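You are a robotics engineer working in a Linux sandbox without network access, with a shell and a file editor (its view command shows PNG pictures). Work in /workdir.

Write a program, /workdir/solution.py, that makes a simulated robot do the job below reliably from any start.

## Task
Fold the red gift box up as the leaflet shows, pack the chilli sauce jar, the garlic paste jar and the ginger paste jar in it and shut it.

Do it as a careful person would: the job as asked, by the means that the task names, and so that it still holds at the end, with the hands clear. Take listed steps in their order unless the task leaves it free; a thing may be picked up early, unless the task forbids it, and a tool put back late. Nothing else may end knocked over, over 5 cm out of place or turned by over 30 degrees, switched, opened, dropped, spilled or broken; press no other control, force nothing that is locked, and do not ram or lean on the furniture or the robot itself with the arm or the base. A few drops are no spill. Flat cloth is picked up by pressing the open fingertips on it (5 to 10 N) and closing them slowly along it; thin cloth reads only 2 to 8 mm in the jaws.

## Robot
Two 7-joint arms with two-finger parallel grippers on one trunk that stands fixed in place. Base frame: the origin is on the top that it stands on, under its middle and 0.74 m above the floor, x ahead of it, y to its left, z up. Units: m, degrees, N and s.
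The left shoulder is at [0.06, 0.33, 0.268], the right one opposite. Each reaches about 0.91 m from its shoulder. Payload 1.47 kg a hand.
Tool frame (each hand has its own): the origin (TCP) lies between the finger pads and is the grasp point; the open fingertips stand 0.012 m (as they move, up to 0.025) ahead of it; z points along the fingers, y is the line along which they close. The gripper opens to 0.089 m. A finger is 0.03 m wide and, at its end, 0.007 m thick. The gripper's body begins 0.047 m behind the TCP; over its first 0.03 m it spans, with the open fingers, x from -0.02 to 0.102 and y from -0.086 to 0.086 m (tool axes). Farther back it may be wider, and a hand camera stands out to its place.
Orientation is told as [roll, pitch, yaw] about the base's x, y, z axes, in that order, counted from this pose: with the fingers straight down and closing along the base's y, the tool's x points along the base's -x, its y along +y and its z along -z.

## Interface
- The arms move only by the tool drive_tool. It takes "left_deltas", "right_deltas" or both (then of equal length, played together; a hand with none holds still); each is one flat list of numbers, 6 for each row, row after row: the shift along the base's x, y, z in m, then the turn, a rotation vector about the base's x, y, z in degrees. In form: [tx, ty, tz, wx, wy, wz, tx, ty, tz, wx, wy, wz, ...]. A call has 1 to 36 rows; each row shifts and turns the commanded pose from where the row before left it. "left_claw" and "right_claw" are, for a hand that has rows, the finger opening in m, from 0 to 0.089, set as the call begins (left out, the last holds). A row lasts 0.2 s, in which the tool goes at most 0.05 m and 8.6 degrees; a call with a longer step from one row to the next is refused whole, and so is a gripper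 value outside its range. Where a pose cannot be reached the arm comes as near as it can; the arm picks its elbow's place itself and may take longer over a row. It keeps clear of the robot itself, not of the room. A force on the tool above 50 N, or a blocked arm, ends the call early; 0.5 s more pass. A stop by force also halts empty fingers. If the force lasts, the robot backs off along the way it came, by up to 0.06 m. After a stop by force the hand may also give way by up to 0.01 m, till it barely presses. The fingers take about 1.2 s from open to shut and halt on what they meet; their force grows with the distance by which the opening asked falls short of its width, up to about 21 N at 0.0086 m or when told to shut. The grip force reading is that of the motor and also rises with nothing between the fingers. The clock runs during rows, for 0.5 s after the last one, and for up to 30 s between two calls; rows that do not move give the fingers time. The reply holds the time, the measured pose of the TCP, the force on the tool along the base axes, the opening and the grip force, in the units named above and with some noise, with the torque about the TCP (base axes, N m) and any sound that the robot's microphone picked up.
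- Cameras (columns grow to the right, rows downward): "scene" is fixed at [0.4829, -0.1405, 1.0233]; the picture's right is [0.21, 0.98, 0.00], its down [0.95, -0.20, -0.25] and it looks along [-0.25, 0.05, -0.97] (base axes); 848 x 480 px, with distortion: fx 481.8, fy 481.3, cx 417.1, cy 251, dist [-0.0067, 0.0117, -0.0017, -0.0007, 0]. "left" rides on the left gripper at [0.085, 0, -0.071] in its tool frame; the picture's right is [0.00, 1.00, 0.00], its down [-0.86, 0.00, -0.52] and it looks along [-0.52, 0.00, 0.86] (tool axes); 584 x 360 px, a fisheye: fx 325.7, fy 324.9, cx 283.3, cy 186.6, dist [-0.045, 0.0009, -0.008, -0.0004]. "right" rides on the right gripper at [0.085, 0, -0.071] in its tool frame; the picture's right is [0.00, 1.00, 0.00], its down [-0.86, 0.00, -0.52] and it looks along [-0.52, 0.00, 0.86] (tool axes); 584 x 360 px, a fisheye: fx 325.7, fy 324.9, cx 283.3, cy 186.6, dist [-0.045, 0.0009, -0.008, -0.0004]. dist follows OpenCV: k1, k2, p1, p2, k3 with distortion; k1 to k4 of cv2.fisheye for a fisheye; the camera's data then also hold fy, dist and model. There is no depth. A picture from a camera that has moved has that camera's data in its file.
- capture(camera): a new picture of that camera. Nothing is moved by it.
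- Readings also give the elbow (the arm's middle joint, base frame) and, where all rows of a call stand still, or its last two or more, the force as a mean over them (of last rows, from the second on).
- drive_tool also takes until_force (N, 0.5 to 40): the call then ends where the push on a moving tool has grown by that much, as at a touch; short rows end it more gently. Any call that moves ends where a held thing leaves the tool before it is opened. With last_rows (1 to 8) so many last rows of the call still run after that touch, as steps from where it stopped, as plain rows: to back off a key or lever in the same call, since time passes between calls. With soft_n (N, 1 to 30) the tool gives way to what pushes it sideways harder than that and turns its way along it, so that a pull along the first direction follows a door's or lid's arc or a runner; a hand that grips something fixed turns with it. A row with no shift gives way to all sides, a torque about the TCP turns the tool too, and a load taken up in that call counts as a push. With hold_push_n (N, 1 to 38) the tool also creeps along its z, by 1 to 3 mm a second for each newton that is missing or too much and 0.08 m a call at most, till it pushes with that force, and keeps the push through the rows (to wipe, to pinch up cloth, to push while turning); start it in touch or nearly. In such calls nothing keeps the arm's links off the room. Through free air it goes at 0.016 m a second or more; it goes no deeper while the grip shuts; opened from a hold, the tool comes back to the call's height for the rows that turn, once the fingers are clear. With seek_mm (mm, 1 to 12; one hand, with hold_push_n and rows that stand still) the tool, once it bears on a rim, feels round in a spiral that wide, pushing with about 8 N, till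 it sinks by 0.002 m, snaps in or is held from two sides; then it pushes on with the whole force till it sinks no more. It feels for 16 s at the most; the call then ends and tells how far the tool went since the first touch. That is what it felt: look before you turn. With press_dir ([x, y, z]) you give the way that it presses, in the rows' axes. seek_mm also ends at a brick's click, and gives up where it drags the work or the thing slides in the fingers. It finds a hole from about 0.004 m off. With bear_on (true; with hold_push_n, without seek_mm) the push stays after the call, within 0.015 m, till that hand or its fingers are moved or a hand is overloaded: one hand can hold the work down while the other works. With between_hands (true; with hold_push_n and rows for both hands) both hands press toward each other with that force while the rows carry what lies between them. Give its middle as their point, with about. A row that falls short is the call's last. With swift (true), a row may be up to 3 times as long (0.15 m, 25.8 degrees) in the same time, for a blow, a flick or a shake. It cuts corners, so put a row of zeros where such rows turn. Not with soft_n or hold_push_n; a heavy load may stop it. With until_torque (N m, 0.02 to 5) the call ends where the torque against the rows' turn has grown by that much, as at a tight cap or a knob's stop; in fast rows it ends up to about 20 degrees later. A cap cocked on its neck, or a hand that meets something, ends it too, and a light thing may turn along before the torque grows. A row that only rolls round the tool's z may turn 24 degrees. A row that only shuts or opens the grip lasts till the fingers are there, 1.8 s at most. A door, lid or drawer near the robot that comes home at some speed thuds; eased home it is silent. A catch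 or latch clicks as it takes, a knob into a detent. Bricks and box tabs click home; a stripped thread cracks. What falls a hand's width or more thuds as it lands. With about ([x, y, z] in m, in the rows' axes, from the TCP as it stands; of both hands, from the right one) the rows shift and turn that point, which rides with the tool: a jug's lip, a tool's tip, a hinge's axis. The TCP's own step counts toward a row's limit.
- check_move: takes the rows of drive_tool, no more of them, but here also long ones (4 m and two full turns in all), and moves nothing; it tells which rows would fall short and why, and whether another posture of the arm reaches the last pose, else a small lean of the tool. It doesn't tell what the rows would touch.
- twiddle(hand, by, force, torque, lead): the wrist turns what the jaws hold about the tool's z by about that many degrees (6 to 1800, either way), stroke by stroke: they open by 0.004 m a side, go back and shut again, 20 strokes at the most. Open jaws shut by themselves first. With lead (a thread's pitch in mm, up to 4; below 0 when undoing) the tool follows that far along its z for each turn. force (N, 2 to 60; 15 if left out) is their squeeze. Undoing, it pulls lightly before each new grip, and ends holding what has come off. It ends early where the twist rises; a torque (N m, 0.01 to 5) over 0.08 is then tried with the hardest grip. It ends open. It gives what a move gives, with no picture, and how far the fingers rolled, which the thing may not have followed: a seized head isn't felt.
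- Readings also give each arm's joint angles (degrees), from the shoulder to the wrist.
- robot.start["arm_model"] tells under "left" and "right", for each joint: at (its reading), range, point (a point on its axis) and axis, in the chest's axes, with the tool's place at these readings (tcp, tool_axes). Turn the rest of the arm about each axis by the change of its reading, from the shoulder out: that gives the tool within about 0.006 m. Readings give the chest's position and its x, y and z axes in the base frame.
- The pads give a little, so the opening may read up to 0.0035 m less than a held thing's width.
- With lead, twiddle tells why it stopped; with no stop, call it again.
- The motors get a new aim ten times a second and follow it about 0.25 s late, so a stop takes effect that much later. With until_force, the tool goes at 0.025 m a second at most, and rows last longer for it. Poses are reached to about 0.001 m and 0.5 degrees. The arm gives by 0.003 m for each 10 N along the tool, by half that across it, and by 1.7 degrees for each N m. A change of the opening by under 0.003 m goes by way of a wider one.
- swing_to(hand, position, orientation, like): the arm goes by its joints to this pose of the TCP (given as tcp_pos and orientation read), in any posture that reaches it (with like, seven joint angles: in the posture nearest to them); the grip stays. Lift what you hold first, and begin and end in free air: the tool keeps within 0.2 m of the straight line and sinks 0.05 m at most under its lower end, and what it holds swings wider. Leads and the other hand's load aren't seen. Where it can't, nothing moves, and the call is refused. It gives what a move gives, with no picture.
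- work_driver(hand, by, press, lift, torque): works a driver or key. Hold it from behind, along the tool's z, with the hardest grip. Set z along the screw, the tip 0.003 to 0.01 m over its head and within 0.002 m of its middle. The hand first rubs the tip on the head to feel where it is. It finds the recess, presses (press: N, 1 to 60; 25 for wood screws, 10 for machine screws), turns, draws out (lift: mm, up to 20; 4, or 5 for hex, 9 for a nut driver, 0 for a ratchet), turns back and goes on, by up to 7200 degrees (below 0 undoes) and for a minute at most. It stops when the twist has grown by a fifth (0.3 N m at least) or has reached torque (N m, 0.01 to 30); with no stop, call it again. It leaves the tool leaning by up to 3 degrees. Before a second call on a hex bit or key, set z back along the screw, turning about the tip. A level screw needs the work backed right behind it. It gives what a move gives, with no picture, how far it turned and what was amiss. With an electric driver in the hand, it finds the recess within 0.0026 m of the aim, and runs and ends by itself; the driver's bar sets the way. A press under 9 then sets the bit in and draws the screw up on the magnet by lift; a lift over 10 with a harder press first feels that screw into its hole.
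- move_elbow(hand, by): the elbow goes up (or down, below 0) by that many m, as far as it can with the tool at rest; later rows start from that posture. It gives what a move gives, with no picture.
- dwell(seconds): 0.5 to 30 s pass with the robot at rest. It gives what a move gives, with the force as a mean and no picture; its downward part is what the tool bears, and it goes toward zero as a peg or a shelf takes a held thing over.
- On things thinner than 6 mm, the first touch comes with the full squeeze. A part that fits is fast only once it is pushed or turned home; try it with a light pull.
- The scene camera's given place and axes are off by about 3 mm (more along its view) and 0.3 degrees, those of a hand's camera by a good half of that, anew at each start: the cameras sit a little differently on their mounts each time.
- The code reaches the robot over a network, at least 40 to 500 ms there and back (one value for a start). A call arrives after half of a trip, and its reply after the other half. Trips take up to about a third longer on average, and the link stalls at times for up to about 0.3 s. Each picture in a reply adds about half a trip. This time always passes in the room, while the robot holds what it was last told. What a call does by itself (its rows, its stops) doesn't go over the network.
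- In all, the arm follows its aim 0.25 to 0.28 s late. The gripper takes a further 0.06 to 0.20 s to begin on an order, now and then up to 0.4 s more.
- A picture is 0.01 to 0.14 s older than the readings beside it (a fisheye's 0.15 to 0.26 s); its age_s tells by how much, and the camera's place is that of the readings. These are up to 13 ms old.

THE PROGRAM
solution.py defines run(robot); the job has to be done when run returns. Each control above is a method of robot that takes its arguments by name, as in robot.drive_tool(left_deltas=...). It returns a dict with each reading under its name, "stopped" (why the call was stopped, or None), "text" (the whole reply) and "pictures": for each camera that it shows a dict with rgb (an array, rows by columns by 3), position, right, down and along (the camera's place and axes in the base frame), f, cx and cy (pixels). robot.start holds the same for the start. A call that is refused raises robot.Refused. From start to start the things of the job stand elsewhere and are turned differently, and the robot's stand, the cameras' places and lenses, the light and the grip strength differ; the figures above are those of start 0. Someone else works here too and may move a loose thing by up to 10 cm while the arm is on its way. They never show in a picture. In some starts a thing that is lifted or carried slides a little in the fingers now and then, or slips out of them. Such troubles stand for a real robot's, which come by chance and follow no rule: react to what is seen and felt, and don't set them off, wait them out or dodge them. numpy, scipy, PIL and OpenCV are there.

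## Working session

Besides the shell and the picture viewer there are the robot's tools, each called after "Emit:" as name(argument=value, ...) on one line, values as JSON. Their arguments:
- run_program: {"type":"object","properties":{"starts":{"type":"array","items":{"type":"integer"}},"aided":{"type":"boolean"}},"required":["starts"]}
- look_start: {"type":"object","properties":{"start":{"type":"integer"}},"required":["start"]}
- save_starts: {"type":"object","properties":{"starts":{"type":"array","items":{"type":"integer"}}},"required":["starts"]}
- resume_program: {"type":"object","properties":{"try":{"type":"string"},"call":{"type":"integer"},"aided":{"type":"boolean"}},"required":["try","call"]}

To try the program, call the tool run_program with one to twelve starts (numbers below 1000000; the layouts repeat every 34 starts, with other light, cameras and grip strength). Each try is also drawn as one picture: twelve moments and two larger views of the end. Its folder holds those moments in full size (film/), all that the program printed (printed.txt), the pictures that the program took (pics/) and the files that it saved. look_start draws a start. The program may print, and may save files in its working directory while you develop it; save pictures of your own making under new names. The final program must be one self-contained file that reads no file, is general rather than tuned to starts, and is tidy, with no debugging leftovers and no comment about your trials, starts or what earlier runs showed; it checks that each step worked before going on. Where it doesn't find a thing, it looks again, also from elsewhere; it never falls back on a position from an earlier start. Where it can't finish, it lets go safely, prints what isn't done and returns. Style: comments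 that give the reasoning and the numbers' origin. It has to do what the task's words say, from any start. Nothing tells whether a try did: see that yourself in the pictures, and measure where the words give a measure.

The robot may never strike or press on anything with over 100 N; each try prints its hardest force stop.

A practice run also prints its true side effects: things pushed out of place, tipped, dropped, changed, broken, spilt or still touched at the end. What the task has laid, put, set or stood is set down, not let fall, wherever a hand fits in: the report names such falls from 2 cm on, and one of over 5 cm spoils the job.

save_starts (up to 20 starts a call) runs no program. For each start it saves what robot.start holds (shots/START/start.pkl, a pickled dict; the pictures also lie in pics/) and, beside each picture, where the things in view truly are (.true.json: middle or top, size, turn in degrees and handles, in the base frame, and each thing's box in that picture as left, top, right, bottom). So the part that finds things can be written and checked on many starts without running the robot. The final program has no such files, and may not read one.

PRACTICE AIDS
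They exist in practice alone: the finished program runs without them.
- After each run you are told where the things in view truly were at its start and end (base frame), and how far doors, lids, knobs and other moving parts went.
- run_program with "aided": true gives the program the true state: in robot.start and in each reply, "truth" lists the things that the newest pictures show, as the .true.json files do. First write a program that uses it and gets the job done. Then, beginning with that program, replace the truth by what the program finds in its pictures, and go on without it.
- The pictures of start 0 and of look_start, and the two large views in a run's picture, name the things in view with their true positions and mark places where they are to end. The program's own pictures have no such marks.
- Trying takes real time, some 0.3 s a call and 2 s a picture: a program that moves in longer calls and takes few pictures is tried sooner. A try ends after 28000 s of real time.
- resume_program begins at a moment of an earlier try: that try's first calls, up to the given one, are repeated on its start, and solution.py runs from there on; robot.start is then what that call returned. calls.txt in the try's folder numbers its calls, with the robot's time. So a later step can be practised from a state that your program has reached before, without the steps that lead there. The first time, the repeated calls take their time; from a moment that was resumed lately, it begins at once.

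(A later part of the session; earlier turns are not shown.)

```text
truly, parts that move: red gift box left front ear turns from 90 (shut) to 0 (open) degrees: -0 at the start, -33.4 to 171.6 on the way, 89.6 at the end; red gift box left inner wall turns from 90 (shut) to 0 (open) degrees: 0 at the start, -0.1 to 108.8 on the way, 92.8 at the end; red gift box left wall top turns from 90 (shut) to 0 (open) degrees: 0 at the start, -0.5 to 91.7 on the way, 87.5 at the end; red gift box left outer wall turns from 90 (shut) to 0 (open) degrees: -0 at the start, -0 to 90.4 on the way, 89.6 at the end; red gift box front wall turns from 90 (shut) to 0 (open) degrees: 0 at the start, -5.6 to 148.7 on the way, 84.5 at the end; red gift box left back ear turns from 90 (shut) to 0 (open) degrees: 0 at the start, -27.6 to 167.7 on the way, 89.5 at the end; red gift box right inner wall turns from 90 (shut) to 0 (open) degrees: 0 at the start, 0 to 118.1 on the way, 95.6 at the end; red gift box right front ear turns from 90 (shut) to 0 (open) degrees: -0 at the start, -33.4 to 167.7 on the way, 89.5 at the end
clear the table: the jar is no longer where it was
  STOP 116.5 stopped in row 6 (left hand): the force on the tool passed its limit at 50 N (the readings
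lay the blank straight: stopped in row 6 (left hand): the force on the tool passed its limit at 50 N (the readings are from after the stop); the commanded pose is now the measured one
  STOP 145.3 stopped in row 12 (left hand): the force on the tool passed its limit at 50 N (the reading
lay the blank straight: stopped in row 12 (left hand): the force on the tool passed its limit at 50 N (the readings are from after the stop); the commanded pose is now the measured one
ended 12 calls 544 cpu 30

start 92: the program ran to its end; ended at 1208 s after 550 calls; force stops 0; side effects: none; picture: runs/065_start92/film.png
truly, at the start (base frame, m): red gift box middle [0.239, -0.197, 0.002], turned 125.0 degrees; chilli sauce jar middle [0.2, 0.135, 0.02], turned -78.0 degrees; red gift box inside top [0.236, -0.199, 0.003], turned 125.0 degrees; garlic paste jar middle [0.072, 0.169, 0.02], turned -150.0 degrees; ginger paste jar middle [0.273, -0.514, 0.02], turned -167.0 degrees; red gift box front wall middle [0.312, -0.146, 0.002], turned to 0.0 degrees (shut 90.0, open 0.0); red gift box right front ear middle [0.243, -0.048, 0.002], turned to -0.0 degrees (shut 90.0, open 0.0); red gift box left front ear middle [0.379, -0.245, 0.002], turned to -0.0 degrees (shut 90.0, open 0.0); red gift box left inner wall middle [0.354, -0.363, 0.002], turned to 0.0 degrees (shut 90.0, open 0.0); red gift box left wall top middle [0.334, -0.334, 0.002], turned to 0.0 degrees (shut 90.0, open 0.0); red gift box left back ear middle [0.235, -0.345, 0.002], turned to 0.0 degrees (shut 90.0, open 0.0); red gift box right outer wall middle [0.164, -0.089, 0.002], turned to -0.0 degrees (shut 90.0, open 0.0); red gift box left outer wall middle [0.314, -0.304, 0.002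], turned to -0.0 degrees (shut 90.0, open 0.0); red gift box right wall top middle [0.144, -0.059, 0.002], turned to 0.0 degrees (shut 90.0, open 0.0); red gift box left lid wing middle [0.157, -0.388, 0.002], turned to 0.0 degrees (shut 90.0, open 0.0); red gift box right inner wall middle [0.124, -0.03, 0.002], turned to 0.0 degrees (shut 90.0, open 0.0)
truly, at the end (base frame, m): red gift box right wall top middle [0.251, 0.098, 0.067], turned to 81.9 degrees (shut 90.0, open 0.0); red gift box left wall top middle [0.241, -0.092, 0.067], turned to 85.7 degrees (shut 90.0, open 0.0); red gift box right front ear middle [0.285, 0.096, 0.035], turned to 89.7 degrees (shut 90.0, open 0.0); red gift box left front ear middle [0.275, -0.094, 0.035], turned to 89.7 degrees (shut 90.0, open 0.0); red gift box right lid wing middle [0.249, 0.09, 0.04], turned to 88.0 degrees (shut 90.0, open 0.0); red gift box right outer wall middle [0.251, 0.101, 0.034], turned to 89.7 degrees (shut 90.0, open 0.0); red gift box right inner wall middle [0.251, 0.094, 0.036], turned to 98.4 degrees (shut 90.0, open 0.0); red gift box left lid wing middle [0.24, -0.085, 0.04], turned to 88.1 degrees (shut 90.0, open 0.0); red gift box left outer wall middle [0.24, -0.096, 0.034], turned to 89.6 degrees (shut 90.0, open 0.0); red gift box left inner wall middle [0.241, -0.089, 0.035], turned to 94.6 degrees (shut 90.0, open 0.0); red gift box front wall middle [0.305, -0.001, 0.034], turned to 84.8 degrees (shut 90.0, open 0.0); red gift box lid middle [0.246, 0.003, 0.064], turned to 91.2 degrees (shut 90.0, open 0.0); red gift box tuck flap middle [0.3, 0.0, 0.033], turned to 88.3 degrees (shut 90.0, open 0.0); red gift box back wall middle [0.19, 0.006, 0.034], turned to 91.2 degrees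 (shut 90.0, open 0.0)
truly, parts that move: red gift box front wall turns from 90 (shut) to 0 (open) degrees: 0 at the start, -4.2 to 141.6 on the way, 84.8 at the end; red gift box right front ear turns from 90 (shut) to 0 (open) degrees: -0 at the start, -13.8 to 170.7 on the way, 89.7 at the end; red gift box left front ear turns from 90 (shut) to 0 (open) degrees: -0 at the start, -13.8 to 172 on the way, 89.7 at the end; red gift box left inner wall turns from 90 (shut) to 0 (open) degrees: 0 at the start, 0 to 109.4 on the way, 94.6 at the end; red gift box left wall top turns from 90 (shut) to 0 (open) degrees: 0 at the start, 0 to 91.2 on the way, 85.7 at the end; red gift box left back ear turns from 90 (shut) to 0 (open) degrees: 0 at the start, -27.4 to 166.3 on the way, 89.5 at the end; red gift box right outer wall turns from 90 (shut) to 0 (open) degrees: -0 at the start, -0.2 to 90.4 on the way, 89.7 at the end; red gift box left outer wall turns from 90 (shut) to 0 (open) degrees: -0 at the start, -0 to 90.5 on the way, 89.6 at the end
ended 12 calls 550 cpu 40

start 96: the program ran to its end; ended at 1245 s after 666 calls; force stops 2, the hardest at 50 N; side effects: none; picture: runs/065_start96/film.png
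truly, at the start (base frame, m): red gift box middle [0.257, -0.137, 0.002], turned 82.0 degrees; chilli sauce jar middle [0.252, 0.204, 0.02], turned -99.0 degrees; red gift box inside top [0.253, -0.136, 0.003], turned 82.0 degrees; garlic paste jar middle [0.077, 0.22, 0.02], turned 174.0 degrees; ginger paste jar middle [-0.004, -0.499, 0.02], turned 121.0 degrees; red gift box left front ear middle [0.326, -0.268, 0.002], turned to -0.0 degrees (shut 90.0, open 0.0); red gift box right front ear middle [0.361, -0.031, 0.002], turned to -0.0 degrees (shut 90.0, open 0.0); red gift box left inner wall middle [0.228, -0.337, 0.002], turned to 0.0 degrees (shut 90.0, open 0.0); red gift box left wall top middle [0.233, -0.302, 0.002], turned to 0.0 degrees (shut 90.0, open 0.0); red gift box front wall middle [0.345, -0.15, 0.002], turned to -0.0 degrees (shut 90.0, open 0.0); red gift box right wall top middle [0.281, 0.028, 0.002], turned to 0.0 degrees (shut 90.0, open 0.0); red gift box right outer wall middle [0.275, -0.007, 0.002], turned to -0.0 degrees (shut 90.0, open 0.0); red gift box right inner wall middle [0.286, 0.063, 0.002], turned to 0.0 degrees (shut 90.0, open 0.0); red gift box left outer wall middle [0.238, -0.267, 0.002], turned to -0.0 degrees (shut 90.0, open 0.0); red gift box right back ear middle [0.187, -0.006, 0.002], turned to 0.0 degrees (shut 90.0, open 0.0); red gift box left back ear middle [0.153, -0.243, 0.002], turned to 0.0 degrees (shut 90.0, open 0.0)
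truly, at the end (base frame, m): red gift box right wall top middle [0.221, 0.099, 0.067], turned to 77.9 degrees (shut 90.0, open 0.0); red gift box left wall top middle [0.214, -0.091, 0.067], turned to 80.3 degrees (shut 90.0, open 0.0); red gift box right front ear middle [0.256, 0.098, 0.035], turned to 89.5 degrees (shut 90.0, open 0.0); red gift box left front ear middle [0.249, -0.092, 0.035], turned to 89.5 degrees (shut 90.0, open 0.0); red gift box right lid wing middle [0.22, 0.092, 0.04], turned to 88.0 degrees (shut 90.0, open 0.0); red gift box right inner wall middle [0.221, 0.096, 0.036], turned to 102.3 degrees (shut 90.0, open 0.0); red gift box right outer wall middle [0.221, 0.103, 0.034], turned to 89.7 degrees (shut 90.0, open 0.0); red gift box left lid wing middle [0.213, -0.083, 0.04], turned to 88.8 degrees (shut 90.0, open 0.0); red gift box left outer wall middle [0.214, -0.094, 0.034], turned to 89.7 degrees (shut 90.0, open 0.0); red gift box left inner wall middle [0.214, -0.087, 0.036], turned to 99.2 degrees (shut 90.0, open 0.0); red gift box front wall middle [0.278, 0.002, 0.034], turned to 83.3 degrees (shut 90.0, open 0.0); red gift box tuck flap middle [0.272, 0.002, 0.033], turned to 88.4 degrees (shut 90.0, open 0.0); red gift box lid middle [0.217, 0.004, 0.064], turned to 91.1 degrees (shut 90.0, open 0.0)
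truly, parts that move: red gift box left front ear turns from 90 (shut) to 0 (open) degrees: -0 at the start, -27.9 to 172 on the way, 89.5 at the end; red gift box right front ear turns from 90 (shut) to 0 (open) degrees: -0 at the start, -27.9 to 168.2 on the way, 89.5 at the end; red gift box left inner wall turns from 90 (shut) to 0 (open) degrees: 0 at the start, 0 to 110 on the way, 99.2 at the end; red gift box left wall top turns from 90 (shut) to 0 (open) degrees: 0 at the start, 0 to 91 on the way, 80.3 at the end; red gift box front wall turns from 90 (shut) to 0 (open) degrees: -0 at the start, -6.1 to 147.2 on the way, 83.3 at the end; red gift box right wall top turns from 90 (shut) to 0 (open) degrees: 0 at the start, -0.5 to 79.8 on the way, 77.9 at the end; red gift box right outer wall turns from 90 (shut) to 0 (open) degrees: -0 at the start, -0.2 to 90.4 on the way, 89.7 at the end; red gift box right inner wall turns from 90 (shut) to 0 (open) degrees: 0 at the start, -0.7 to 122.6 on the way, 102.3 at the end
clear the table: stopped in row 15 (left hand): the held thing left the tool; the commanded pose is now the measured one
  STOP 171.7 stopped in row 3 (right hand): the force on the tool passed its limit at 50 N (the reading
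lay the blank straight: stopped in row 3 (right hand): the force on the tool passed its limit at 50 N (the readings are from after the stop); the commanded pose is now the measured one
  STOP 198.8 stopped in row 10 (right hand): the force on the tool passed its limit at 50 N (the readin
lay the blank straight: stopped in row 10 (right hand): the force on the tool passed its limit at 50 N (the readings are from after the stop); the commanded pose is now the measured one
shut the lid: the tuck flap has landed on the front wall
ended 12 calls 666 cpu 43

start 65: the program ran to its end; ended at 887 s after 520 calls; force stops 1, the hardest at 50 N; side effects: none; picture: runs/065_start65/film.png
truly, at the start (base frame, m): red gift box middle [0.216, 0.115, 0.002], turned 84.0 degrees; chilli sauce jar middle [0.356, 0.301, 0.02], turned -44.0 degrees; red gift box inside top [0.212, 0.116, 0.003], turned 84.0 degrees; garlic paste jar middle [0.269, 0.414, 0.02], turned 6.0 degrees; ginger paste jar middle [0.331, -0.362, 0.02], turned 75.0 degrees; red gift box front wall middle [0.305, 0.106, 0.002], turned to 0.0 degrees (shut 90.0, open 0.0); red gift box left front ear middle [0.291, -0.013, 0.002], turned to -0.0 degrees (shut 90.0, open 0.0); red gift box right inner wall middle [0.237, 0.316, 0.002], turned to 0.0 degrees (shut 90.0, open 0.0); red gift box right front ear middle [0.316, 0.226, 0.002], turned to -0.0 degrees (shut 90.0, open 0.0); red gift box right wall top middle [0.234, 0.281, 0.002], turned to 0.0 degrees (shut 90.0, open 0.0); red gift box left outer wall middle [0.203, -0.015, 0.002], turned to -0.0 degrees (shut 90.0, open 0.0); red gift box left wall top middle [0.199, -0.05, 0.002], turned to 0.0 degrees (shut 90.0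, open 0.0); red gift box right outer wall middle [0.23, 0.246, 0.002], turned to -0.0 degrees (shut 90.0, open 0.0); red gift box left inner wall middle [0.196, -0.086, 0.002], turned to 0.0 degrees (shut 90.0, open 0.0); red gift box back wall middle [0.128, 0.125, 0.002], turned to -0.0 degrees (shut 90.0, open 0.0); red gift box left back ear middle [0.117, 0.005, 0.002], turned to 0.0 degrees (shut 90.0, open 0.0)
truly, at the end (base frame, m): red gift box right wall top middle [0.243, 0.094, 0.067], turned to 86.1 degrees (shut 90.0, open 0.0); red gift box left wall top middle [0.24, -0.097, 0.067], turned to 86.9 degrees (shut 90.0, open 0.0); red gift box left front ear middle [0.274, -0.097, 0.035], turned to 89.5 degrees (shut 90.0, open 0.0); red gift box right front ear middle [0.277, 0.093, 0.035], turned to 89.5 degrees (shut 90.0, open 0.0); red gift box right lid wing middle [0.242, 0.086, 0.041], turned to 88.0 degrees (shut 90.0, open 0.0); red gift box left lid wing middle [0.239, -0.089, 0.041], turned to 88.0 degrees (shut 90.0, open 0.0); red gift box right outer wall middle [0.243, 0.097, 0.034], turned to 89.6 degrees (shut 90.0, open 0.0); red gift box left outer wall middle [0.24, -0.1, 0.034], turned to 89.6 degrees (shut 90.0, open 0.0); red gift box right inner wall middle [0.243, 0.09, 0.035], turned to 94.3 degrees (shut 90.0, open 0.0); red gift box left inner wall middle [0.24, -0.093, 0.035], turned to 93.4 degrees (shut 90.0, open 0.0); red gift box front wall middle [0.301, -0.002, 0.034], turned to 84.5 degrees (shut 90.0, open 0.0); red gift box tuck flap middle [0.295, -0.002, 0.034], turned to 88.6 degrees (shut 90.0, open 0.0); red gift box lid middle [0.241, -0.002, 0.065], turned to 90.8 degrees (shut 90.0, open 0.0)
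truly, parts that move: red gift box front wall turns from 90 (shut) to 0 (open) degrees: 0 at the start, -4.9 to 147.3 on the way, 84.5 at the end; red gift box left front ear turns from 90 (shut) to 0 (open) degrees: -0 at the start, -27.9 to 169.4 on the way, 89.5 at the end; red gift box right inner wall turns from 90 (shut) to 0 (open) degrees: 0 at the start, 0 to 113 on the way, 94.3 at the end; red gift box right front ear turns from 90 (shut) to 0 (open) degrees: -0 at the start, -27.9 to 169.1 on the way, 89.5 at the end; red gift box right wall top turns from 90 (shut) to 0 (open) degrees: 0 at the start, -0.6 to 86.1 on the way, 86.1 at the end; red gift box left outer wall turns from 90 (shut) to 0 (open) degrees: -0 at the start, -0 to 90.4 on the way, 89.6 at the end; red gift box left wall top turns from 90 (shut) to 0 (open) degrees: 0 at the start, -0.2 to 90.5 on the way, 86.9 at the end; red gift box right outer wall turns from 90 (shut) to 0 (open) degrees: -0 at the start, -0.1 to 90.4 on the way, 89.6 at the end
clear the table: stopped in row 8 (left hand): the held thing left the tool; the commanded pose is now the measured one
  STOP 116.7 stopped in row 7 (left hand): the force on the tool passed its limit at 50 N (the readings
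lay the blank straight: stopped in row 7 (left hand): the force on the tool passed its limit at 50 N (the readings are from after the stop); the commanded pose is now the measured one
ended 12 calls 520 cpu 30

start 66: the program ran to its end; ended at 968 s after 496 calls; force stops 0; side effects: none; picture: runs/065_start66/film.png
truly, at the start (base frame, m): red gift box middle [0.186, -0.085, 0.002], turned 75.0 degrees; chilli sauce jar middle [0.295, 0.238, 0.02], turned -95.0 degrees; red gift box inside top [0.182, -0.084, 0.003], turned 75.0 degrees; garlic paste jar middle [0.195, 0.277, 0.02], turned -35.0 degrees; ginger paste jar middle [0.188, -0.426, 0.02], turned 108.0 degrees; red gift box right front ear middle [0.301, 0.009, 0.002], turned to -0.0 degrees (shut 90.0, open 0.0); red gift box right inner wall middle [0.237, 0.11, 0.002], turned to 0.0 degrees (shut 90.0, open 0.0); red gift box right wall top middle [0.228, 0.076, 0.002], turned to 0.0 degrees (shut 90.0, open 0.0); red gift box right outer wall middle [0.219, 0.042, 0.002], turned to -0.0 degrees (shut 90.0, open 0.0); red gift box left front ear middle [0.24, -0.223, 0.002], turned to -0.0 degrees (shut 90.0, open 0.0); red gift box front wall middle [0.271, -0.108, 0.002], turned to 0.0 degrees (shut 90.0, open 0.0); red gift box right back ear middle [0.132, 0.054, 0.002], turned to 0.0 degrees (shut 90.0, open 0.0); red gift box left outer wall middle [0.152, -0.212, 0.002], turned to -0.0 degrees (shut 90.0, open 0.0); red gift box left wall top middle [0.143, -0.246, 0.002], turned to 0.0 degrees (shut 90.0, open 0.0); red gift box left inner wall middle [0.134, -0.28, 0.002], turned to 0.0 degrees (shut 90.0, open 0.0)
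truly, at the end (base frame, m): red gift box middle [0.245, -0.001, 0.002], turned 87.0 degrees; red gift box right wall top middle [0.25, 0.094, 0.067], turned to 85.3 degrees (shut 90.0, open 0.0); red gift box left wall top middle [0.24, -0.096, 0.067], turned to 84.3 degrees (shut 90.0, open 0.0); red gift box right front ear middle [0.285, 0.092, 0.035], turned to 89.5 degrees (shut 90.0, open 0.0); red gift box left front ear middle [0.275, -0.098, 0.035], turned to 89.5 degrees (shut 90.0, open 0.0); red gift box right lid wing middle [0.249, 0.087, 0.04], turned to 88.0 degrees (shut 90.0, open 0.0); red gift box right outer wall middle [0.251, 0.097, 0.034], turned to 89.6 degrees (shut 90.0, open 0.0); red gift box right inner wall middle [0.25, 0.091, 0.035], turned to 95.0 degrees (shut 90.0, open 0.0); red gift box left lid wing middle [0.239, -0.089, 0.04], turned to 88.0 degrees (shut 90.0, open 0.0); red gift box left outer wall middle [0.24, -0.099, 0.034], turned to 89.6 degrees (shut 90.0, open 0.0); red gift box left inner wall middle [0.24, -0.093, 0.035], turned to 96.1 degrees (shut 90.0, open 0.0); red gift box front wall middle [0.305, -0.004, 0.034], turned to 83.8 degrees (shut 90.0, open 0.0); red gift box tuck flap middle [0.299, -0.004, 0.033], turned to 88.3 degrees (shut 90.0, open 0.0); red gift box lid middle [0.245, -0.001, 0.064], turned to 91.2 degrees (shut 90.0, open 0.0); red gift box back wall middle [0.189, 0.002, 0.034], turned to 91.2 degrees (shut 90.0, open 0.0)
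truly, parts that move: red gift box right front ear turns from 90 (shut) to 0 (open) degrees: -0 at the start, -23.8 to 172 on the way, 89.5 at the end; red gift box right inner wall turns from 90 (shut) to 0 (open) degrees: 0 at the start, 0 to 109.9 on the way, 95 at the end; red gift box right wall top turns from 90 (shut) to 0 (open) degrees: 0 at the start, -0.5 to 88.3 on the way, 85.3 at the end; red gift box right outer wall turns from 90 (shut) to 0 (open) degrees: -0 at the start, -0.3 to 90.4 on the way, 89.6 at the end; red gift box left front ear turns from 90 (shut) to 0 (open) degrees: -0 at the start, -23.8 to 169.8 on the way, 89.5 at the end; red gift box front wall turns from 90 (shut) to 0 (open) degrees: 0 at the start, -4.6 to 145.3 on the way, 83.8 at the end; red gift box right back ear turns from 90 (shut) to 0 (open) degrees: 0 at the start, -29.2 to 167.1 on the way, 89.5 at the end; red gift box left outer wall turns from 90 (shut) to 0 (open) degrees: -0 at the start, -0 to 90.4 on the way, 89.6 at the end
ended 12 calls 496 cpu 30

start 67: the program ran to its end; ended at 1087 s after 690 calls; force stops 1, the hardest at 50 N; side effects: none; picture: runs/065_start67/film.png
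truly, at the start (base frame, m): red gift box middle [0.259, 0.008, 0.002], turned 102.0 degrees; chilli sauce jar middle [0.113, 0.177, 0.02], turned 51.0 degrees; red gift box inside top [0.255, 0.007, 0.003], turned 102.0 degrees; garlic paste jar middle [0.34, 0.27, 0.02], turned 38.0 degrees; ginger paste jar middle [0.3, -0.341, 0.02], turned 59.0 degrees; red gift box left front ear middle [0.369, -0.091, 0.002], turned to -0.0 degrees (shut 90.0, open 0.0); red gift box left outer wall middle [0.286, -0.12, 0.002], turned to -0.0 degrees (shut 90.0, open 0.0); red gift box left wall top middle [0.293, -0.155, 0.002], turned to 0.0 degrees (shut 90.0, open 0.0); red gift box left inner wall middle [0.3, -0.19, 0.002], turned to 0.0 degrees (shut 90.0, open 0.0); red gift box right front ear middle [0.32, 0.144, 0.002], turned to -0.0 degrees (shut 90.0, open 0.0); red gift box front wall middle [0.346, 0.026, 0.002], turned to 0.0 degrees (shut 90.0, open 0.0); red gift box left back ear middle [0.198, -0.127, 0.002], turned to 0.0 degrees (shut 90.0, open 0.0); red gift box right inner wall middle [0.217, 0.206, 0.002], turned to 0.0 degrees (shut 90.0, open 0.0); red gift box right wall top middle [0.225, 0.171, 0.002], turned to 0.0 degrees (shut 90.0, open 0.0); red gift box right outer wall middle [0.232, 0.136, 0.002], turned to -0.0 degrees (shut 90.0, open 0.0); red gift box back wall middle [0.172, -0.01, 0.002], turned to -0.0 degrees (shut 90.0, open 0.0)
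truly, at the end (base frame, m): red gift box middle [0.257, 0.002, 0.002], turned 90.0 degrees; chilli sauce jar middle [0.048, 0.227, 0.02], turned 50.0 degrees; red gift box inside top [0.253, 0.002, 0.003], turned 90.0 degrees; garlic paste jar middle [0.268, 0.057, 0.023], turned -35.0 degrees; ginger paste jar middle [0.267, -0.056, 0.023], turned 147.0 degrees; red gift box right wall top middle [0.257, 0.097, 0.067], turned to 78.1 degrees (shut 90.0, open 0.0); red gift box left wall top middle [0.258, -0.093, 0.067], turned to 80.9 degrees (shut 90.0, open 0.0); red gift box right lid wing middle [0.185, 0.113, 0.121], turned to 0.2 degrees (shut 90.0, open 0.0); red gift box left lid wing middle [0.186, -0.109, 0.121], turned to 1.3 degrees (shut 90.0, open 0.0); red gift box left front ear middle [0.29, -0.093, 0.034], turned to 89.5 degrees (shut 90.0, open 0.0); red gift box right inner wall middle [0.257, 0.093, 0.036], turned to 101.1 degrees (shut 90.0, open 0.0); red gift box right outer wall middle [0.257, 0.1, 0.034], turned to 89.7 degrees (shut 90.0, open 0.0); red gift box left outer wall middle [0.258, -0.097, 0.034], turned to 89.6 degrees (shut 90.0, open 0.0); red gift box left inner wall middle [0.258, -0.09, 0.036], turned to 98.3 degrees (shut 90.0, open 0.0); red gift box tuck flap middle [0.173, 0.002, 0.203], turned to -0.0 degrees (shut 90.0, open 0.0); red gift box front wall middle [0.315, 0.002, 0.034], turned to 87.9 degrees (shut 90.0, open 0.0)
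truly, parts that move: red gift box left front ear turns from 90 (shut) to 0 (open) degrees: -0 at the start, -28 to 172 on the way, 89.5 at the end; red gift box left outer wall turns from 90 (shut) to 0 (open) degrees: -0 at the start, -0 to 90.4 on the way, 89.6 at the end; red gift box left wall top turns from 90 (shut) to 0 (open) degrees: 0 at the start, -0.5 to 90.4 on the way, 80.9 at the end; red gift box left inner wall turns from 90 (shut) to 0 (open) degrees: 0 at the start, -0.2 to 109.2 on the way, 98.3 at the end; red gift box right front ear turns from 90 (shut) to 0 (open) degrees: -0 at the start, -28 to 172 on the way, 89.5 at the end; red gift box front wall turns from 90 (shut) to 0 (open) degrees: 0 at the start, -6 to 147.4 on the way, 87.9 at the end; red gift box left back ear turns from 90 (shut) to 0 (open) degrees: 0 at the start, -24.3 to 164 on the way, 89.7 at the end; red gift box right inner wall turns from 90 (shut) to 0 (open) degrees: 0 at the start, 0 to 118.1 on the way, 101.1 at the end
clear the table: the jar is no longer where it was
  STOP 310.8 stopped in row 3 (left hand): the force on the tool passed its limit at 50 N (the readings
crease the front wall: stopped in row 3 (left hand): the force on the tool passed its limit at 50 N (the readings are from after the stop); the commanded pose is now the measured one
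pack the jars: the jar is not in the jaws
pack the jars: no way was found to pack a jar
pack the jars: no way was found to pack a jar
pack the jars: no way was found to pack a jar
pack the jars: no way was found to pack a jar
pack the jars: no way was found to pack a jar
pack the jars: no way was found to pack a jar
pack the jars: no way was found to pack a jar
[1087s] FAILED at 10: it did not work in several tries: box 259,1,90  | est b=82 be+=86 be-=87 f=89 fe+=91 fe-=94 i+=99 i-=99 o+=90 o-=90 r+=81 r-=81 ey0.48
ended 10 calls 690 cpu 67

start 40: the program ran to its end; ended at 1009 s after 547 calls; force stops 1, the hardest at 50 N; side effects: none; picture: runs/065_start40/film.png
truly, at the start (base frame, m): red gift box middle [0.284, -0.133, 0.002], turned 108.0 degrees; chilli sauce jar middle [0.285, 0.204, 0.02], turned 124.0 degrees; red gift box inside top [0.28, -0.134, 0.003], turned 108.0 degrees; garlic paste jar middle [0.127, 0.213, 0.02], turned 170.0 degrees; ginger paste jar middle [0.308, -0.416, 0.02], turned -93.0 degrees; red gift box left front ear middle [0.404, -0.221, 0.002], turned to -0.0 degrees (shut 90.0, open 0.0); red gift box left inner wall middle [0.345, -0.326, 0.002], turned to 0.0 degrees (shut 90.0, open 0.0); red gift box left wall top middle [0.335, -0.292, 0.002], turned to 0.0 degrees (shut 90.0, open 0.0); red gift box left outer wall middle [0.324, -0.258, 0.002], turned to -0.0 degrees (shut 90.0, open 0.0); red gift box front wall middle [0.369, -0.106, 0.002], turned to 0.0 degrees (shut 90.0, open 0.0); red gift box left back ear middle [0.237, -0.274, 0.002], turned to 0.0 degrees (shut 90.0, open 0.0); red gift box right front ear middle [0.331, 0.008, 0.002], turned to -0.0 degrees (shut 90.0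, open 0.0); red gift box back wall middle [0.199, -0.16, 0.002], turned to -0.0 degrees (shut 90.0, open 0.0); red gift box right outer wall middle [0.245, -0.008, 0.002], turned to -0.0 degrees (shut 90.0, open 0.0); red gift box right wall top middle [0.234, 0.026, 0.002], turned to 0.0 degrees (shut 90.0, open 0.0); red gift box left lid wing middle [0.149, -0.292, 0.002], turned to 0.0 degrees (shut 90.0, open 0.0)
truly, at the end (base frame, m): red gift box middle [0.245, 0.0, 0.002], turned 88.0 degrees; red gift box right wall top middle [0.248, 0.095, 0.067], turned to 85.2 degrees (shut 90.0, open 0.0); red gift box left wall top middle [0.242, -0.095, 0.067], turned to 87.5 degrees (shut 90.0, open 0.0); red gift box right front ear middle [0.282, 0.094, 0.035], turned to 89.5 degrees (shut 90.0, open 0.0); red gift box left front ear middle [0.276, -0.096, 0.035], turned to 89.5 degrees (shut 90.0, open 0.0); red gift box right lid wing middle [0.247, 0.088, 0.041], turned to 88.1 degrees (shut 90.0, open 0.0); red gift box left lid wing middle [0.241, -0.088, 0.041], turned to 88.0 degrees (shut 90.0, open 0.0); red gift box right outer wall middle [0.248, 0.099, 0.034], turned to 89.6 degrees (shut 90.0, open 0.0); red gift box right inner wall middle [0.248, 0.092, 0.035], turned to 95.0 degrees (shut 90.0, open 0.0); red gift box left outer wall middle [0.242, -0.098, 0.034], turned to 89.6 degrees (shut 90.0, open 0.0); red gift box left inner wall middle [0.242, -0.092, 0.035], turned to 92.9 degrees (shut 90.0, open 0.0); red gift box front wall middle [0.304, -0.002, 0.034], turned to 85.2 degrees (shut 90.0, open 0.0); red gift box tuck flap middle [0.299, -0.002, 0.034], turned to 88.7 degrees (shut 90.0, open 0.0); red gift box lid middle [0.245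, 0.0, 0.065], turned to 90.8 degrees (shut 90.0, open 0.0)
truly, parts that move: red gift box left front ear turns from 90 (shut) to 0 (open) degrees: -0 at the start, -29.3 to 169.7 on the way, 89.5 at the end; red gift box left inner wall turns from 90 (shut) to 0 (open) degrees: 0 at the start, 0 to 110 on the way, 92.9 at the end; red gift box left wall top turns from 90 (shut) to 0 (open) degrees: 0 at the start, 0 to 91.2 on the way, 87.5 at the end; red gift box left outer wall turns from 90 (shut) to 0 (open) degrees: -0 at the start, -0 to 90.4 on the way, 89.6 at the end; red gift box front wall turns from 90 (shut) to 0 (open) degrees: 0 at the start, -4.4 to 147.6 on the way, 85.2 at the end; red gift box left back ear turns from 90 (shut) to 0 (open) degrees: 0 at the start, -27.6 to 168.1 on the way, 89.5 at the end; red gift box right front ear turns from 90 (shut) to 0 (open) degrees: -0 at the start, -29.3 to 169.2 on the way, 89.5 at the end; red gift box back wall turns from 90 (shut) to 0 (open) degrees: -0 at the start, -0 to 148.8 on the way, 91.2 at the end
  STOP 141.6 stopped in row 11 (right hand): the force on the tool passed its limit at 50 N (the readin
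lay the blank straight: stopped in row 11 (right hand): the force on the tool passed its limit at 50 N (the readings are from after the stop); the commanded pose is now the measured one
ended 12 calls 547 cpu 35

start 41: the program ran to its end; ended at 1117 s after 507 calls; force stops 1, the hardest at 50 N; side effects: none; picture: runs/065_start41/film.png
truly, at the start (base frame, m): red gift box middle [0.271, 0.104, 0.002], turned 108.0 degrees; chilli sauce jar middle [0.332, 0.442, 0.02], turned 41.0 degrees; red gift box inside top [0.267, 0.103, 0.003], turned 108.0 degrees; garlic paste jar middle [0.227, 0.437, 0.02], turned 171.0 degrees; ginger paste jar middle [0.085, -0.189, 0.02], turned -48.0 degrees; red gift box left front ear middle [0.392, 0.018, 0.002], turned to -0.0 degrees (shut 90.0, open 0.0); red gift box front wall middle [0.355, 0.132, 0.002], turned to 0.0 degrees (shut 90.0, open 0.0); red gift box left outer wall middle [0.312, -0.02, 0.002], turned to -0.0 degrees (shut 90.0, open 0.0); red gift box left wall top middle [0.323, -0.054, 0.002], turned to 0.0 degrees (shut 90.0, open 0.0); red gift box left inner wall middle [0.335, -0.088, 0.002], turned to 0.0 degrees (shut 90.0, open 0.0); red gift box right front ear middle [0.316, 0.246, 0.002], turned to -0.0 degrees (shut 90.0, open 0.0); red gift box left back ear middle [0.226, -0.037, 0.002], turned to 0.0 degrees (shut 90.0, open 0.0); red gift box back wall middle [0.186, 0.076, 0.002], turned to -0.0 degrees (shut 90.0, open 0.0); red gift box right outer wall middle [0.23, 0.228, 0.002], turned to -0.0 degrees (shut 90.0, open 0.0); red gift box right wall top middle [0.218, 0.263, 0.002], turned to 0.0 degrees (shut 90.0, open 0.0); red gift box right back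 ear middle [0.15, 0.19, 0.002], turned to 0.0 degrees (shut 90.0, open 0.0)
truly, at the end (base frame, m): red gift box right wall top middle [0.251, 0.094, 0.067], turned to 83.8 degrees (shut 90.0, open 0.0); red gift box left wall top middle [0.242, -0.096, 0.067], turned to 83.5 degrees (shut 90.0, open 0.0); red gift box right front ear middle [0.286, 0.093, 0.035], turned to 89.5 degrees (shut 90.0, open 0.0); red gift box left front ear middle [0.277, -0.097, 0.035], turned to 89.5 degrees (shut 90.0, open 0.0); red gift box right lid wing middle [0.249, 0.087, 0.04], turned to 88.6 degrees (shut 90.0, open 0.0); red gift box right outer wall middle [0.251, 0.098, 0.034], turned to 89.6 degrees (shut 90.0, open 0.0); red gift box right inner wall middle [0.251, 0.091, 0.035], turned to 96.0 degrees (shut 90.0, open 0.0); red gift box left lid wing middle [0.24, -0.088, 0.041], turned to 88.6 degrees (shut 90.0, open 0.0); red gift box left outer wall middle [0.242, -0.099, 0.034], turned to 89.6 degrees (shut 90.0, open 0.0); red gift box left inner wall middle [0.242, -0.092, 0.035], turned to 96.2 degrees (shut 90.0, open 0.0); red gift box front wall middle [0.307, -0.004, 0.034], turned to 83.6 degrees (shut 90.0, open 0.0); red gift box tuck flap middle [0.3, -0.003, 0.033], turned to 87.3 degrees (shut 90.0, open 0.0); red gift box lid middle [0.245, -0.001, 0.065], turned to 92.0 degrees (shut 90.0, open 0.0); red gift box back wall middle [0.19, 0.002, 0.034], turned to 90.1 degrees (shut 90.0, open 0.0)
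truly, parts that move: red gift box left front ear turns from 90 (shut) to 0 (open) degrees: -0 at the start, -32.2 to 171 on the way, 89.5 at the end; red gift box front wall turns from 90 (shut) to 0 (open) degrees: 0 at the start, -5 to 148.3 on the way, 83.6 at the end; red gift box left outer wall turns from 90 (shut) to 0 (open) degrees: -0 at the start, -0 to 90.4 on the way, 89.6 at the end; red gift box left wall top turns from 90 (shut) to 0 (open) degrees: 0 at the start, -0.2 to 91.2 on the way, 83.5 at the end; red gift box left inner wall turns from 90 (shut) to 0 (open) degrees: 0 at the start, 0 to 108.5 on the way, 96.2 at the end; red gift box right front ear turns from 90 (shut) to 0 (open) degrees: -0 at the start, -32.2 to 170.8 on the way, 89.5 at the end; red gift box left back ear turns from 90 (shut) to 0 (open) degrees: 0 at the start, -29.2 to 167.1 on the way, 89.5 at the end; red gift box back wall turns from 90 (shut) to 0 (open) degrees: -0 at the start, -0 to 149.2 on the way, 90.1 at the end
  STOP 106.5 stopped in row 15 (left hand): the force on the tool passed its limit at 50 N (the reading
lay the blank straight: stopped in row 15 (left hand): the force on the tool passed its limit at 50 N (the readings are from after the stop); the commanded pose is now the measured one
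pack the jars: the jar is no longer where it was
ended 12 calls 507 cpu 37

start 35: the program ran to its end; ended at 75 s after 39 calls; force stops 0; side effects: none; picture: runs/065_start35/film.png
truly, at the start (base frame, m): red gift box middle [0.081, -0.163, 0.002], turned -83.0 degrees; chilli sauce jar middle [0.363, -0.459, 0.02], turned -120.0 degrees; red gift box inside top [0.085, -0.163, 0.003], turned -83.0 degrees; garlic paste jar middle [0.022, -0.48, 0.02], turned 33.0 degrees; ginger paste jar middle [0.184, 0.2, 0.02], turned 104.0 degrees; gift box leaflet middle [0.525, -0.042, 0.133], turned -85.0 degrees; red gift box tuck flap middle [0.339, -0.13, 0.002], turned to -0.0 degrees (shut 90.0, open 0.0); red gift box lid middle [0.256, -0.141, 0.002], turned to -0.0 degrees (shut 90.0, open 0.0); red gift box left lid wing middle [0.242, -0.031, 0.002], turned to 0.0 degrees (shut 90.0, open 0.0); red gift box right lid wing middle [0.27, -0.251, 0.002], turned to 0.0 degrees (shut 90.0, open 0.0); red gift box back wall middle [0.17, -0.152, 0.002], turned to -0.0 degrees (shut 90.0, open 0.0); red gift box left back ear middle [0.153, -0.033, 0.002], turned to 0.0 degrees (shut 90.0, open 0.0); red gift box right back ear middle [0.183, -0.271, 0.002], turned to 0.0 degrees (shut 90.0, open 0.0); red gift box right inner wall middle [0.107, -0.364, 0.002], turned to 0.0 degrees (shut 90.0, open 0.0); red gift box right wall top middle [0.102, -0.329, 0.002], turned to 0.0 degrees (shut 90.0, open 0.0)
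truly, at the end (base frame, m): red gift box middle [0.081, -0.163, 0.002], turned -83.0 degrees; chilli sauce jar middle [0.363, -0.459, 0.02], turned -120.0 degrees; red gift box inside top [0.085, -0.163, 0.003], turned -83.0 degrees; garlic paste jar middle [0.022, -0.48, 0.02], turned 33.0 degrees; ginger paste jar middle [0.272, 0.343, 0.02], turned 148.0 degrees; gift box leaflet middle [0.525, -0.042, 0.133], turned -85.0 degrees; red gift box tuck flap middle [0.339, -0.13, 0.002], turned to -0.0 degrees (shut 90.0, open 0.0); red gift box lid middle [0.256, -0.141, 0.002], turned to -0.0 degrees (shut 90.0, open 0.0); red gift box right lid wing middle [0.27, -0.251, 0.002], turned to 0.0 degrees (shut 90.0, open 0.0); red gift box left lid wing middle [0.242, -0.031, 0.002], turned to 0.0 degrees (shut 90.0, open 0.0); red gift box back wall middle [0.17, -0.152, 0.002], turned to -0.0 degrees (shut 90.0, open 0.0); red gift box right back ear middle [0.183, -0.271, 0.002], turned to 0.0 degrees (shut 90.0, open 0.0); red gift box left back ear middle [0.153, -0.033, 0.002], turned to 0.0 degrees (shut 90.0, open 0.0); red gift box right outer wall middle [0.098, -0.293, 0.002], turned to -0.0 degrees (shut 90.0, open 0.0); red gift box right wall top middle [0.102, -0.329, 0.002], turned to 0.0 degrees (shut 90.0, open 0.0); red gift box left outer wall middle [0.065, -0.033, 0.002], turned to -0.0 degrees (shut 90.0, open 0.0)
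truly, parts that move: red gift box tuck flap turns from 90 (shut) to 0 (open) degrees: -0 at the start, -0 to -0 on the way, -0 at the end; red gift box lid turns from 90 (shut) to 0 (open) degrees: -0 at the start, -0 to -0 on the way, -0 at the end; red gift box left lid wing turns from 90 (shut) to 0 (open) degrees: 0 at the start, 0 to 0 on the way, 0 at the end; red gift box right lid wing turns from 90 (shut) to 0 (open) degrees: 0 at the start, 0 to 0 on the way, 0 at the end; red gift box back wall turns from 90 (shut) to 0 (open) degrees: -0 at the start, -0 to -0 on the way, -0 at the end; red gift box left back ear turns from 90 (shut) to 0 (open) degrees: 0 at the start, 0 to 0 on the way, 0 at the end; red gift box right back ear turns from 90 (shut) to 0 (open) degrees: 0 at the start, 0 to 0 on the way, 0 at the end; red gift box right inner wall turns from 90 (shut) to 0 (open) degrees: 0 at the start, 0 to 0 on the way, 0 at the end
[75s] FAILED at 1: there is no room to turn the blank round: box 82,-163,-83  | est  ey0.44
ended 1 calls 39 cpu 6
```

```bash
cd /workdir; cat tr.sh; for s in 83; do grep -n "slide_blank\|get_clear" runs/065_start$s/trace.txt | cut -d'|' -f1 | cut -c1-170 | head -40; done; for s in 85 96 40; do echo $s; grep "slide_blank" runs/065_start$s/trace.txt | cut -d'|' -f1 | cut -c1-170 | head -20; done
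```

```text
#!/bin/bash
# tr.sh run t0 t1 [grep]
d=$(ls -d /workdir/runs/$1* | head -1)
awk -v a=$2 -v b=$3 '$2>=a && $2<=b' $d/trace.txt | grep -E "${4:-.}" | cut -d'|' -f1${J:+,2} | cut -d' ' -f2-
25:39 79 slide_blank<<module> L*174,198,37 F0,-0,-1 w0.0 R*233,-51,41 F0,0,-0 w0.1 ey319,-281  
26:43 82 slide_blank<<module> L*174,199,31 F-1,5,11 w0.0 R*234,-51,31 F-1,-1,5 w0.1 ey315,-276  
27:44 83 slide_blank<<module> L*174,198,31 F-1,5,12 w0.0 R*234,-51,31 F-2,-2,7 w0.1 ey315,-276  
28:45 84 slide_blank<<module> L*174,198,31 F-1,5,11 w0.0 R*234,-51,31 F-3,-3,13 w0.1 ey315,-277  
29:46 86 slide_blank<<module> L*182,189,31 F-2,1,2 w0.0 R*236,-59,31 F-0,-0,0 w0.1 ey314,-278 stopped in row 3 (left hand): the force on the tool passed i 
30:47 87 get_clear<<module> L*184,189,33 F0,-0,0 w0.0 R 236,-59,31 F0,-0,0 w0.1 ey314,-278  
31:48 90 get_clear<<module> L*213,190,115 F0,0,-0 w0.0 R 236,-59,31 F-0,1,-0 w0.1 ey320,-278  
32:49 91 get_clear<<module> L*213,191,171 F0,-0,0 w0.0 R 236,-59,31 F1,-0,-0 w0.1 ey329,-278  
33:50 93 get_clear<<module> L 213,190,171 F0,0,-0 w0.0 R*236,-58,32 F-0,0,0 w0.1 ey329,-280  
34:51 95 get_clear<<module> L 213,190,171 F1,0,-0 w0.0 R*268,-60,116 F-0,-1,-1 w0.1 ey329,-301  
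35:52 96 get_clear<<module> L 213,190,171 F1,0,-0 w0.0 R*267,-59,169 F-0,-0,-1 w0.1 ey329,-310  
37:57 104 slide_blank<<module> L*174,193,39 F1,0,-0 w0.0 R*236,-54,39 F0,0,-1 w0.1 ey320,-278  
38:61 106 slide_blank<<module> L*176,193,31 F-0,1,5 w0.0 R*236,-56,31 F-1,-1,5 w0.1 ey317,-280  
39:62 108 slide_blank<<module> L*176,193,30 F-3,2,11 w0.0 R*236,-56,31 F-2,-2,9 w0.1 ey314,-280  
40:63 109 slide_blank<<module> L*188,173,31 F0,1,1 w0.0 R*238,-76,31 F0,1,1 w0.1 ey308,-284 stopped in row 5 (left hand): the force on the tool passed i 
41:64 111 get_clear<<module> L*188,173,33 F0,-0,-0 w0.0 R 238,-76,31 F0,0,1 w0.1 ey308,-284  
42:65 113 get_clear<<module> L*218,174,116 F0,-1,0 w0.0 R 238,-76,31 F0,0,0 w0.1 ey320,-284  
43:66 114 get_clear<<module> L*218,172,170 F0,-0,0 w0.0 R 238,-76,31 F1,-0,1 w0.1 ey326,-284  
44:67 116 get_clear<<module> L 218,172,170 F0,0,0 w0.0 R*238,-76,32 F-0,0,0 w0.1 ey323,-282  
45:68 118 get_clear<<module> L 218,172,170 F-0,-0,1 w0.0 R*269,-77,115 F-1,-0,0 w0.1 ey323,-308  
46:69 120 get_clear<<module> L 218,172,170 F0,0,0 w0.0 R*269,-79,170 F0,0,0 w0.1 ey323,-316  
49:75 128 slide_blank<<module> L*174,197,39 F0,-0,-1 w0.0 R*238,-72,40 F0,-0,-0 w0.1 ey317,-285  
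50:79 131 slide_blank<<module> L*175,197,31 F-0,0,6 w0.0 R*238,-72,31 F-1,-1,4 w0.1 ey316,-279  
51:80 132 slide_blank<<module> L*175,197,31 F-4,-2,11 w0.0 R*238,-72,31 F-1,-2,7 w0.1 ey315,-279  
52:81 133 slide_blank<<module> L*175,197,31 F-4,-2,10 w0.0 R*238,-72,31 F-3,-2,9 w0.1 ey315,-279  
53:82 136 slide_blank<<module> L*205,160,31 F0,0,1 w0.0 R*239,-111,31 F0,1,-1 w0.1 ey304,-296 stopped in row 9 (left hand): the force on the tool passed i 
54:83 137 get_clear<<module> L*204,160,33 F-0,0,-0 w0.0 R 239,-112,31 F0,-0,0 w0.1 ey302,-296  
55:84 140 get_clear<<module> L*234,159,116 F1,-0,1 w0.0 R 239,-112,31 F-0,-0,1 w0.1 ey313,-296  
56:85 141 get_clear<<module> L*235,158,170 F1,1,0 w0.0 R 239,-112,31 F0,0,1 w0.1 ey320,-296  
57:86 142 get_clear<<module> L 235,158,170 F0,0,0 w0.0 R*240,-112,32 F0,-0,0 w0.1 ey318,-296  
58:87 145 get_clear<<module> L 235,158,170 F1,-0,-0 w0.0 R*269,-113,116 F0,0,-0 w0.1 ey318,-324  
59:88 146 get_clear<<module> L 235,158,170 F1,-0,0 w0.0 R*269,-113,170 F0,1,-0 w0.1 ey318,-338  
61:93 153 slide_blank<<module> L*186,194,40 F0,0,-0 w0.0 R*233,-81,40 F0,0,-1 w0.1 ey316,-290  
62:97 156 slide_blank<<module> L*187,192,31 F0,0,5 w0.0 R*234,-81,31 F-2,-1,5 w0.1 ey308,-284  
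63:98 157 slide_blank<<module> L*187,192,31 F-2,1,10 w0.0 R*234,-81,31 F-2,-2,10 w0.1 ey309,-284  
64:99 159 slide_blank<<module> L*205,172,31 F-0,-0,1 w0.0 R*236,-102,31 F-0,-0,1 w0.1 ey305,-289 stopped in row 5 (left hand): the force on the tool passed i 
65:100 160 get_clear<<module> L*205,172,33 F-0,-0,-0 w0.0 R 236,-102,31 F0,-0,0 w0.1 ey309,-291  
66:101 163 get_clear<<module> L*237,173,116 F-0,1,-1 w0.0 R 236,-102,31 F1,0,0 w0.1 ey314,-291  
67:102 164 get_clear<<module> L*237,170,170 F-0,-0,0 w0.0 R 236,-102,31 F0,0,1 w0.1 ey323,-291  
68:103 166 get_clear<<module> L 236,170,169 F0,0,-0 w0.0 R*236,-102,33 F-0,0,0 w0.1 ey321,-296  
85
56 123 slide_blank<<module> L*164,77,40 F0,-0,-1 w0.1 R*280,-156,39 F0,0,-1 w0.0 ey283,-304  
60 127 slide_blank<<module> L*164,76,31 F-1,2,6 w0.1 R*280,-156,31 F-1,-1,4 w0.0 ey282,-300  
61 128 slide_blank<<module> L*164,76,31 F-3,4,10 w0.1 R*280,-156,31 F-2,-1,7 w0.0 ey282,-300  
62 133 slide_blank<<module> L*272,169,28 F0,0,0 w0.1 R*213,-85,31 F3,-4,11 w0.0 ey301,-288  
63 136 slide_blank<<module> L*272,169,158 F0,-0,0 w0.1 R*212,-84,158 F1,0,-0 w0.0 ey267,-346  
69 145 slide_blank<<module> L*218,126,39 F0,-0,-1 w0.1 R*257,-149,40 F1,0,-1 w0.0 ey297,-306  
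73 149 slide_blank<<module> L*220,127,31 F0,2,6 w0.1 R*258,-149,31 F-1,-1,5 w0.0 ey295,-303  
74 150 slide_blank<<module> L*220,127,31 F-3,2,11 w0.1 R*258,-149,30 F-2,-4,10 w0.0 ey294,-303  
75 153 slide_blank<<module> L*272,146,31 F-5,-2,11 w0.1 R*214,-125,31 F3,-1,8 w0.0 ey301,-305  
76 156 slide_blank<<module> L*273,146,158 F-0,-1,0 w0.1 R*212,-126,157 F1,-0,0 w0.0 ey299,-363  
81 164 slide_blank<<module> L*218,138,40 F0,-0,-1 w0.1 R*254,-131,40 F-0,0,-1 w0.0 ey294,-300  
85 168 slide_blank<<module> L*219,138,31 F-2,1,7 w0.1 R*255,-131,31 F-1,-1,5 w0.0 ey293,-295  
86 169 slide_blank<<module> L*219,138,31 F-2,1,8 w0.1 R*255,-131,30 F-3,-2,10 w0.0 ey294,-297  
87 172 slide_blank<<module> L*232,146,31 F-3,-1,8 w0.1 R*234,-124,31 F3,-2,7 w0.0 ey295,-303  
88 174 slide_blank<<module> L*232,146,157 F0,-1,1 w0.1 R*232,-126,157 F-0,1,-0 w0.0 ey302,-352  
96
85 166 slide_blank<<module> L*252,75,40 F0,-0,-1 w0.0 R*213,-196,40 F0,0,-0 w0.2 ey298,-333  
89 169 slide_blank<<module> L*252,75,31 F-2,2,6 w0.0 R*214,-196,31 F-1,-1,4 w0.2 ey301,-327  
90 170 slide_blank<<module> L*252,75,31 F-3,3,11 w0.0 R*214,-196,31 F-2,-1,7 w0.2 ey301,-327  
91 172 slide_blank<<module> L*252,84,31 F-1,-1,2 w0.0 R*217,-184,31 F-0,0,1 w0.2 ey301,-323 stopped in row 3 (right hand): the force on the tool passed  
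102 191 slide_blank<<module> L*253,83,39 F0,-0,-1 w0.0 R*212,-208,39 F0,-0,-1 w0.2 ey301,-332  
106 195 slide_blank<<module> L*253,83,31 F-1,3,6 w0.0 R*212,-209,31 F-2,-1,6 w0.2 ey303,-330  
107 196 slide_blank<<module> L*253,83,31 F-3,3,10 w0.0 R*212,-209,31 F-3,-1,11 w0.2 ey304,-330  
108 199 slide_blank<<module> L*243,150,31 F0,-1,1 w0.0 R*223,-142,31 F-1,0,-0 w0.2 ey291,-310 stopped in row 10 (right hand): the force on the tool passed 
120 220 slide_blank<<module> L*247,110,40 F1,-0,-0 w0.0 R*220,-185,39 F0,0,-1 w0.2 ey298,-326  
124 223 slide_blank<<module> L*247,110,31 F-2,1,6 w0.0 R*220,-184,31 F-2,-1,7 w0.2 ey294,-321  
125 224 slide_blank<<module> L*247,110,31 F-2,1,7 w0.0 R*220,-184,31 F-3,-2,11 w0.2 ey294,-319  
126 229 slide_blank<<module> L*235,188,31 F1,-3,8 w0.0 R*235,-107,31 F-0,-5,11 w0.2 ey302,-293  
127 231 slide_blank<<module> L*232,190,157 F0,-0,1 w0.0 R*234,-106,157 F-0,-0,0 w0.2 ey306,-343  
40
67 134 slide_blank<<module> L*225,69,39 F0,-0,-1 w0.1 R*252,-208,41 F0,0,-0 w0.1 ey291,-324  
71 137 slide_blank<<module> L*226,69,31 F-2,2,7 w0.1 R*252,-208,31 F-1,-1,5 w0.1 ey295,-320  
72 139 slide_blank<<module> L*226,69,31 F-2,2,7 w0.1 R*252,-208,31 F-0,-4,10 w0.1 ey295,-321  
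73 142 slide_blank<<module> L*254,152,31 F-1,-0,2 w0.1 R*229,-127,31 F-0,1,1 w0.1 ey298,-302 stopped in row 11 (right hand): the force on the tool passed 
85 162 slide_blank<<module> L*222,95,42 F0,-0,-1 w0.1 R*243,-177,41 F1,0,-1 w0.1 ey286,-318  
89 165 slide_blank<<module> L*220,96,31 F0,-0,-0 w0.1 R*249,-178,31 F-2,1,4 w0.1 ey291,-313  
90 166 slide_blank<<module> L*221,96,31 F-2,2,4 w0.1 R*248,-178,31 F-2,-0,9 w0.1 ey289,-313  
91 168 slide_blank<<module> L*221,96,31 F-4,4,12 w0.1 R*249,-178,31 F-2,-0,9 w0.1 ey292,-313  
92 172 slide_blank<<module> L*252,185,31 F-2,-4,11 w0.1 R*215,-85,31 F1,-3,8 w0.1 ey290,-288  
93 174 slide_blank<<module> L*248,188,159 F0,-0,-0 w0.1 R*214,-85,157 F0,1,-1 w0.1 ey274,-348  
99 183 slide_blank<<module> L*225,120,38 F0,-0,-1 w0.1 R*253,-153,42 F0,0,-1 w0.1 ey293,-311  
103 186 slide_blank<<module> L*226,120,31 F0,2,4 w0.1 R*254,-152,31 F-2,1,3 w0.1 ey292,-304  
104 188 slide_blank<<module> L*226,120,31 F-0,3,7 w0.1 R*254,-152,31 F-1,-0,6 w0.1 ey294,-307  
105 189 slide_blank<<module> L*226,120,31 F-3,2,11 w0.1 R*254,-152,31 F-2,-1,9 w0.1 ey294,-307  
106 192 slide_blank<<module> L*234,143,30 F-2,-3,12 w0.1 R*237,-126,31 F3,-5,11 w0.1 ey296,-303  
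107 194 slide_blank<<module> L*233,148,158 F0,1,-1 w0.1 R*234,-126,158 F0,-0,-1 w0.1 ey307,-356  
```

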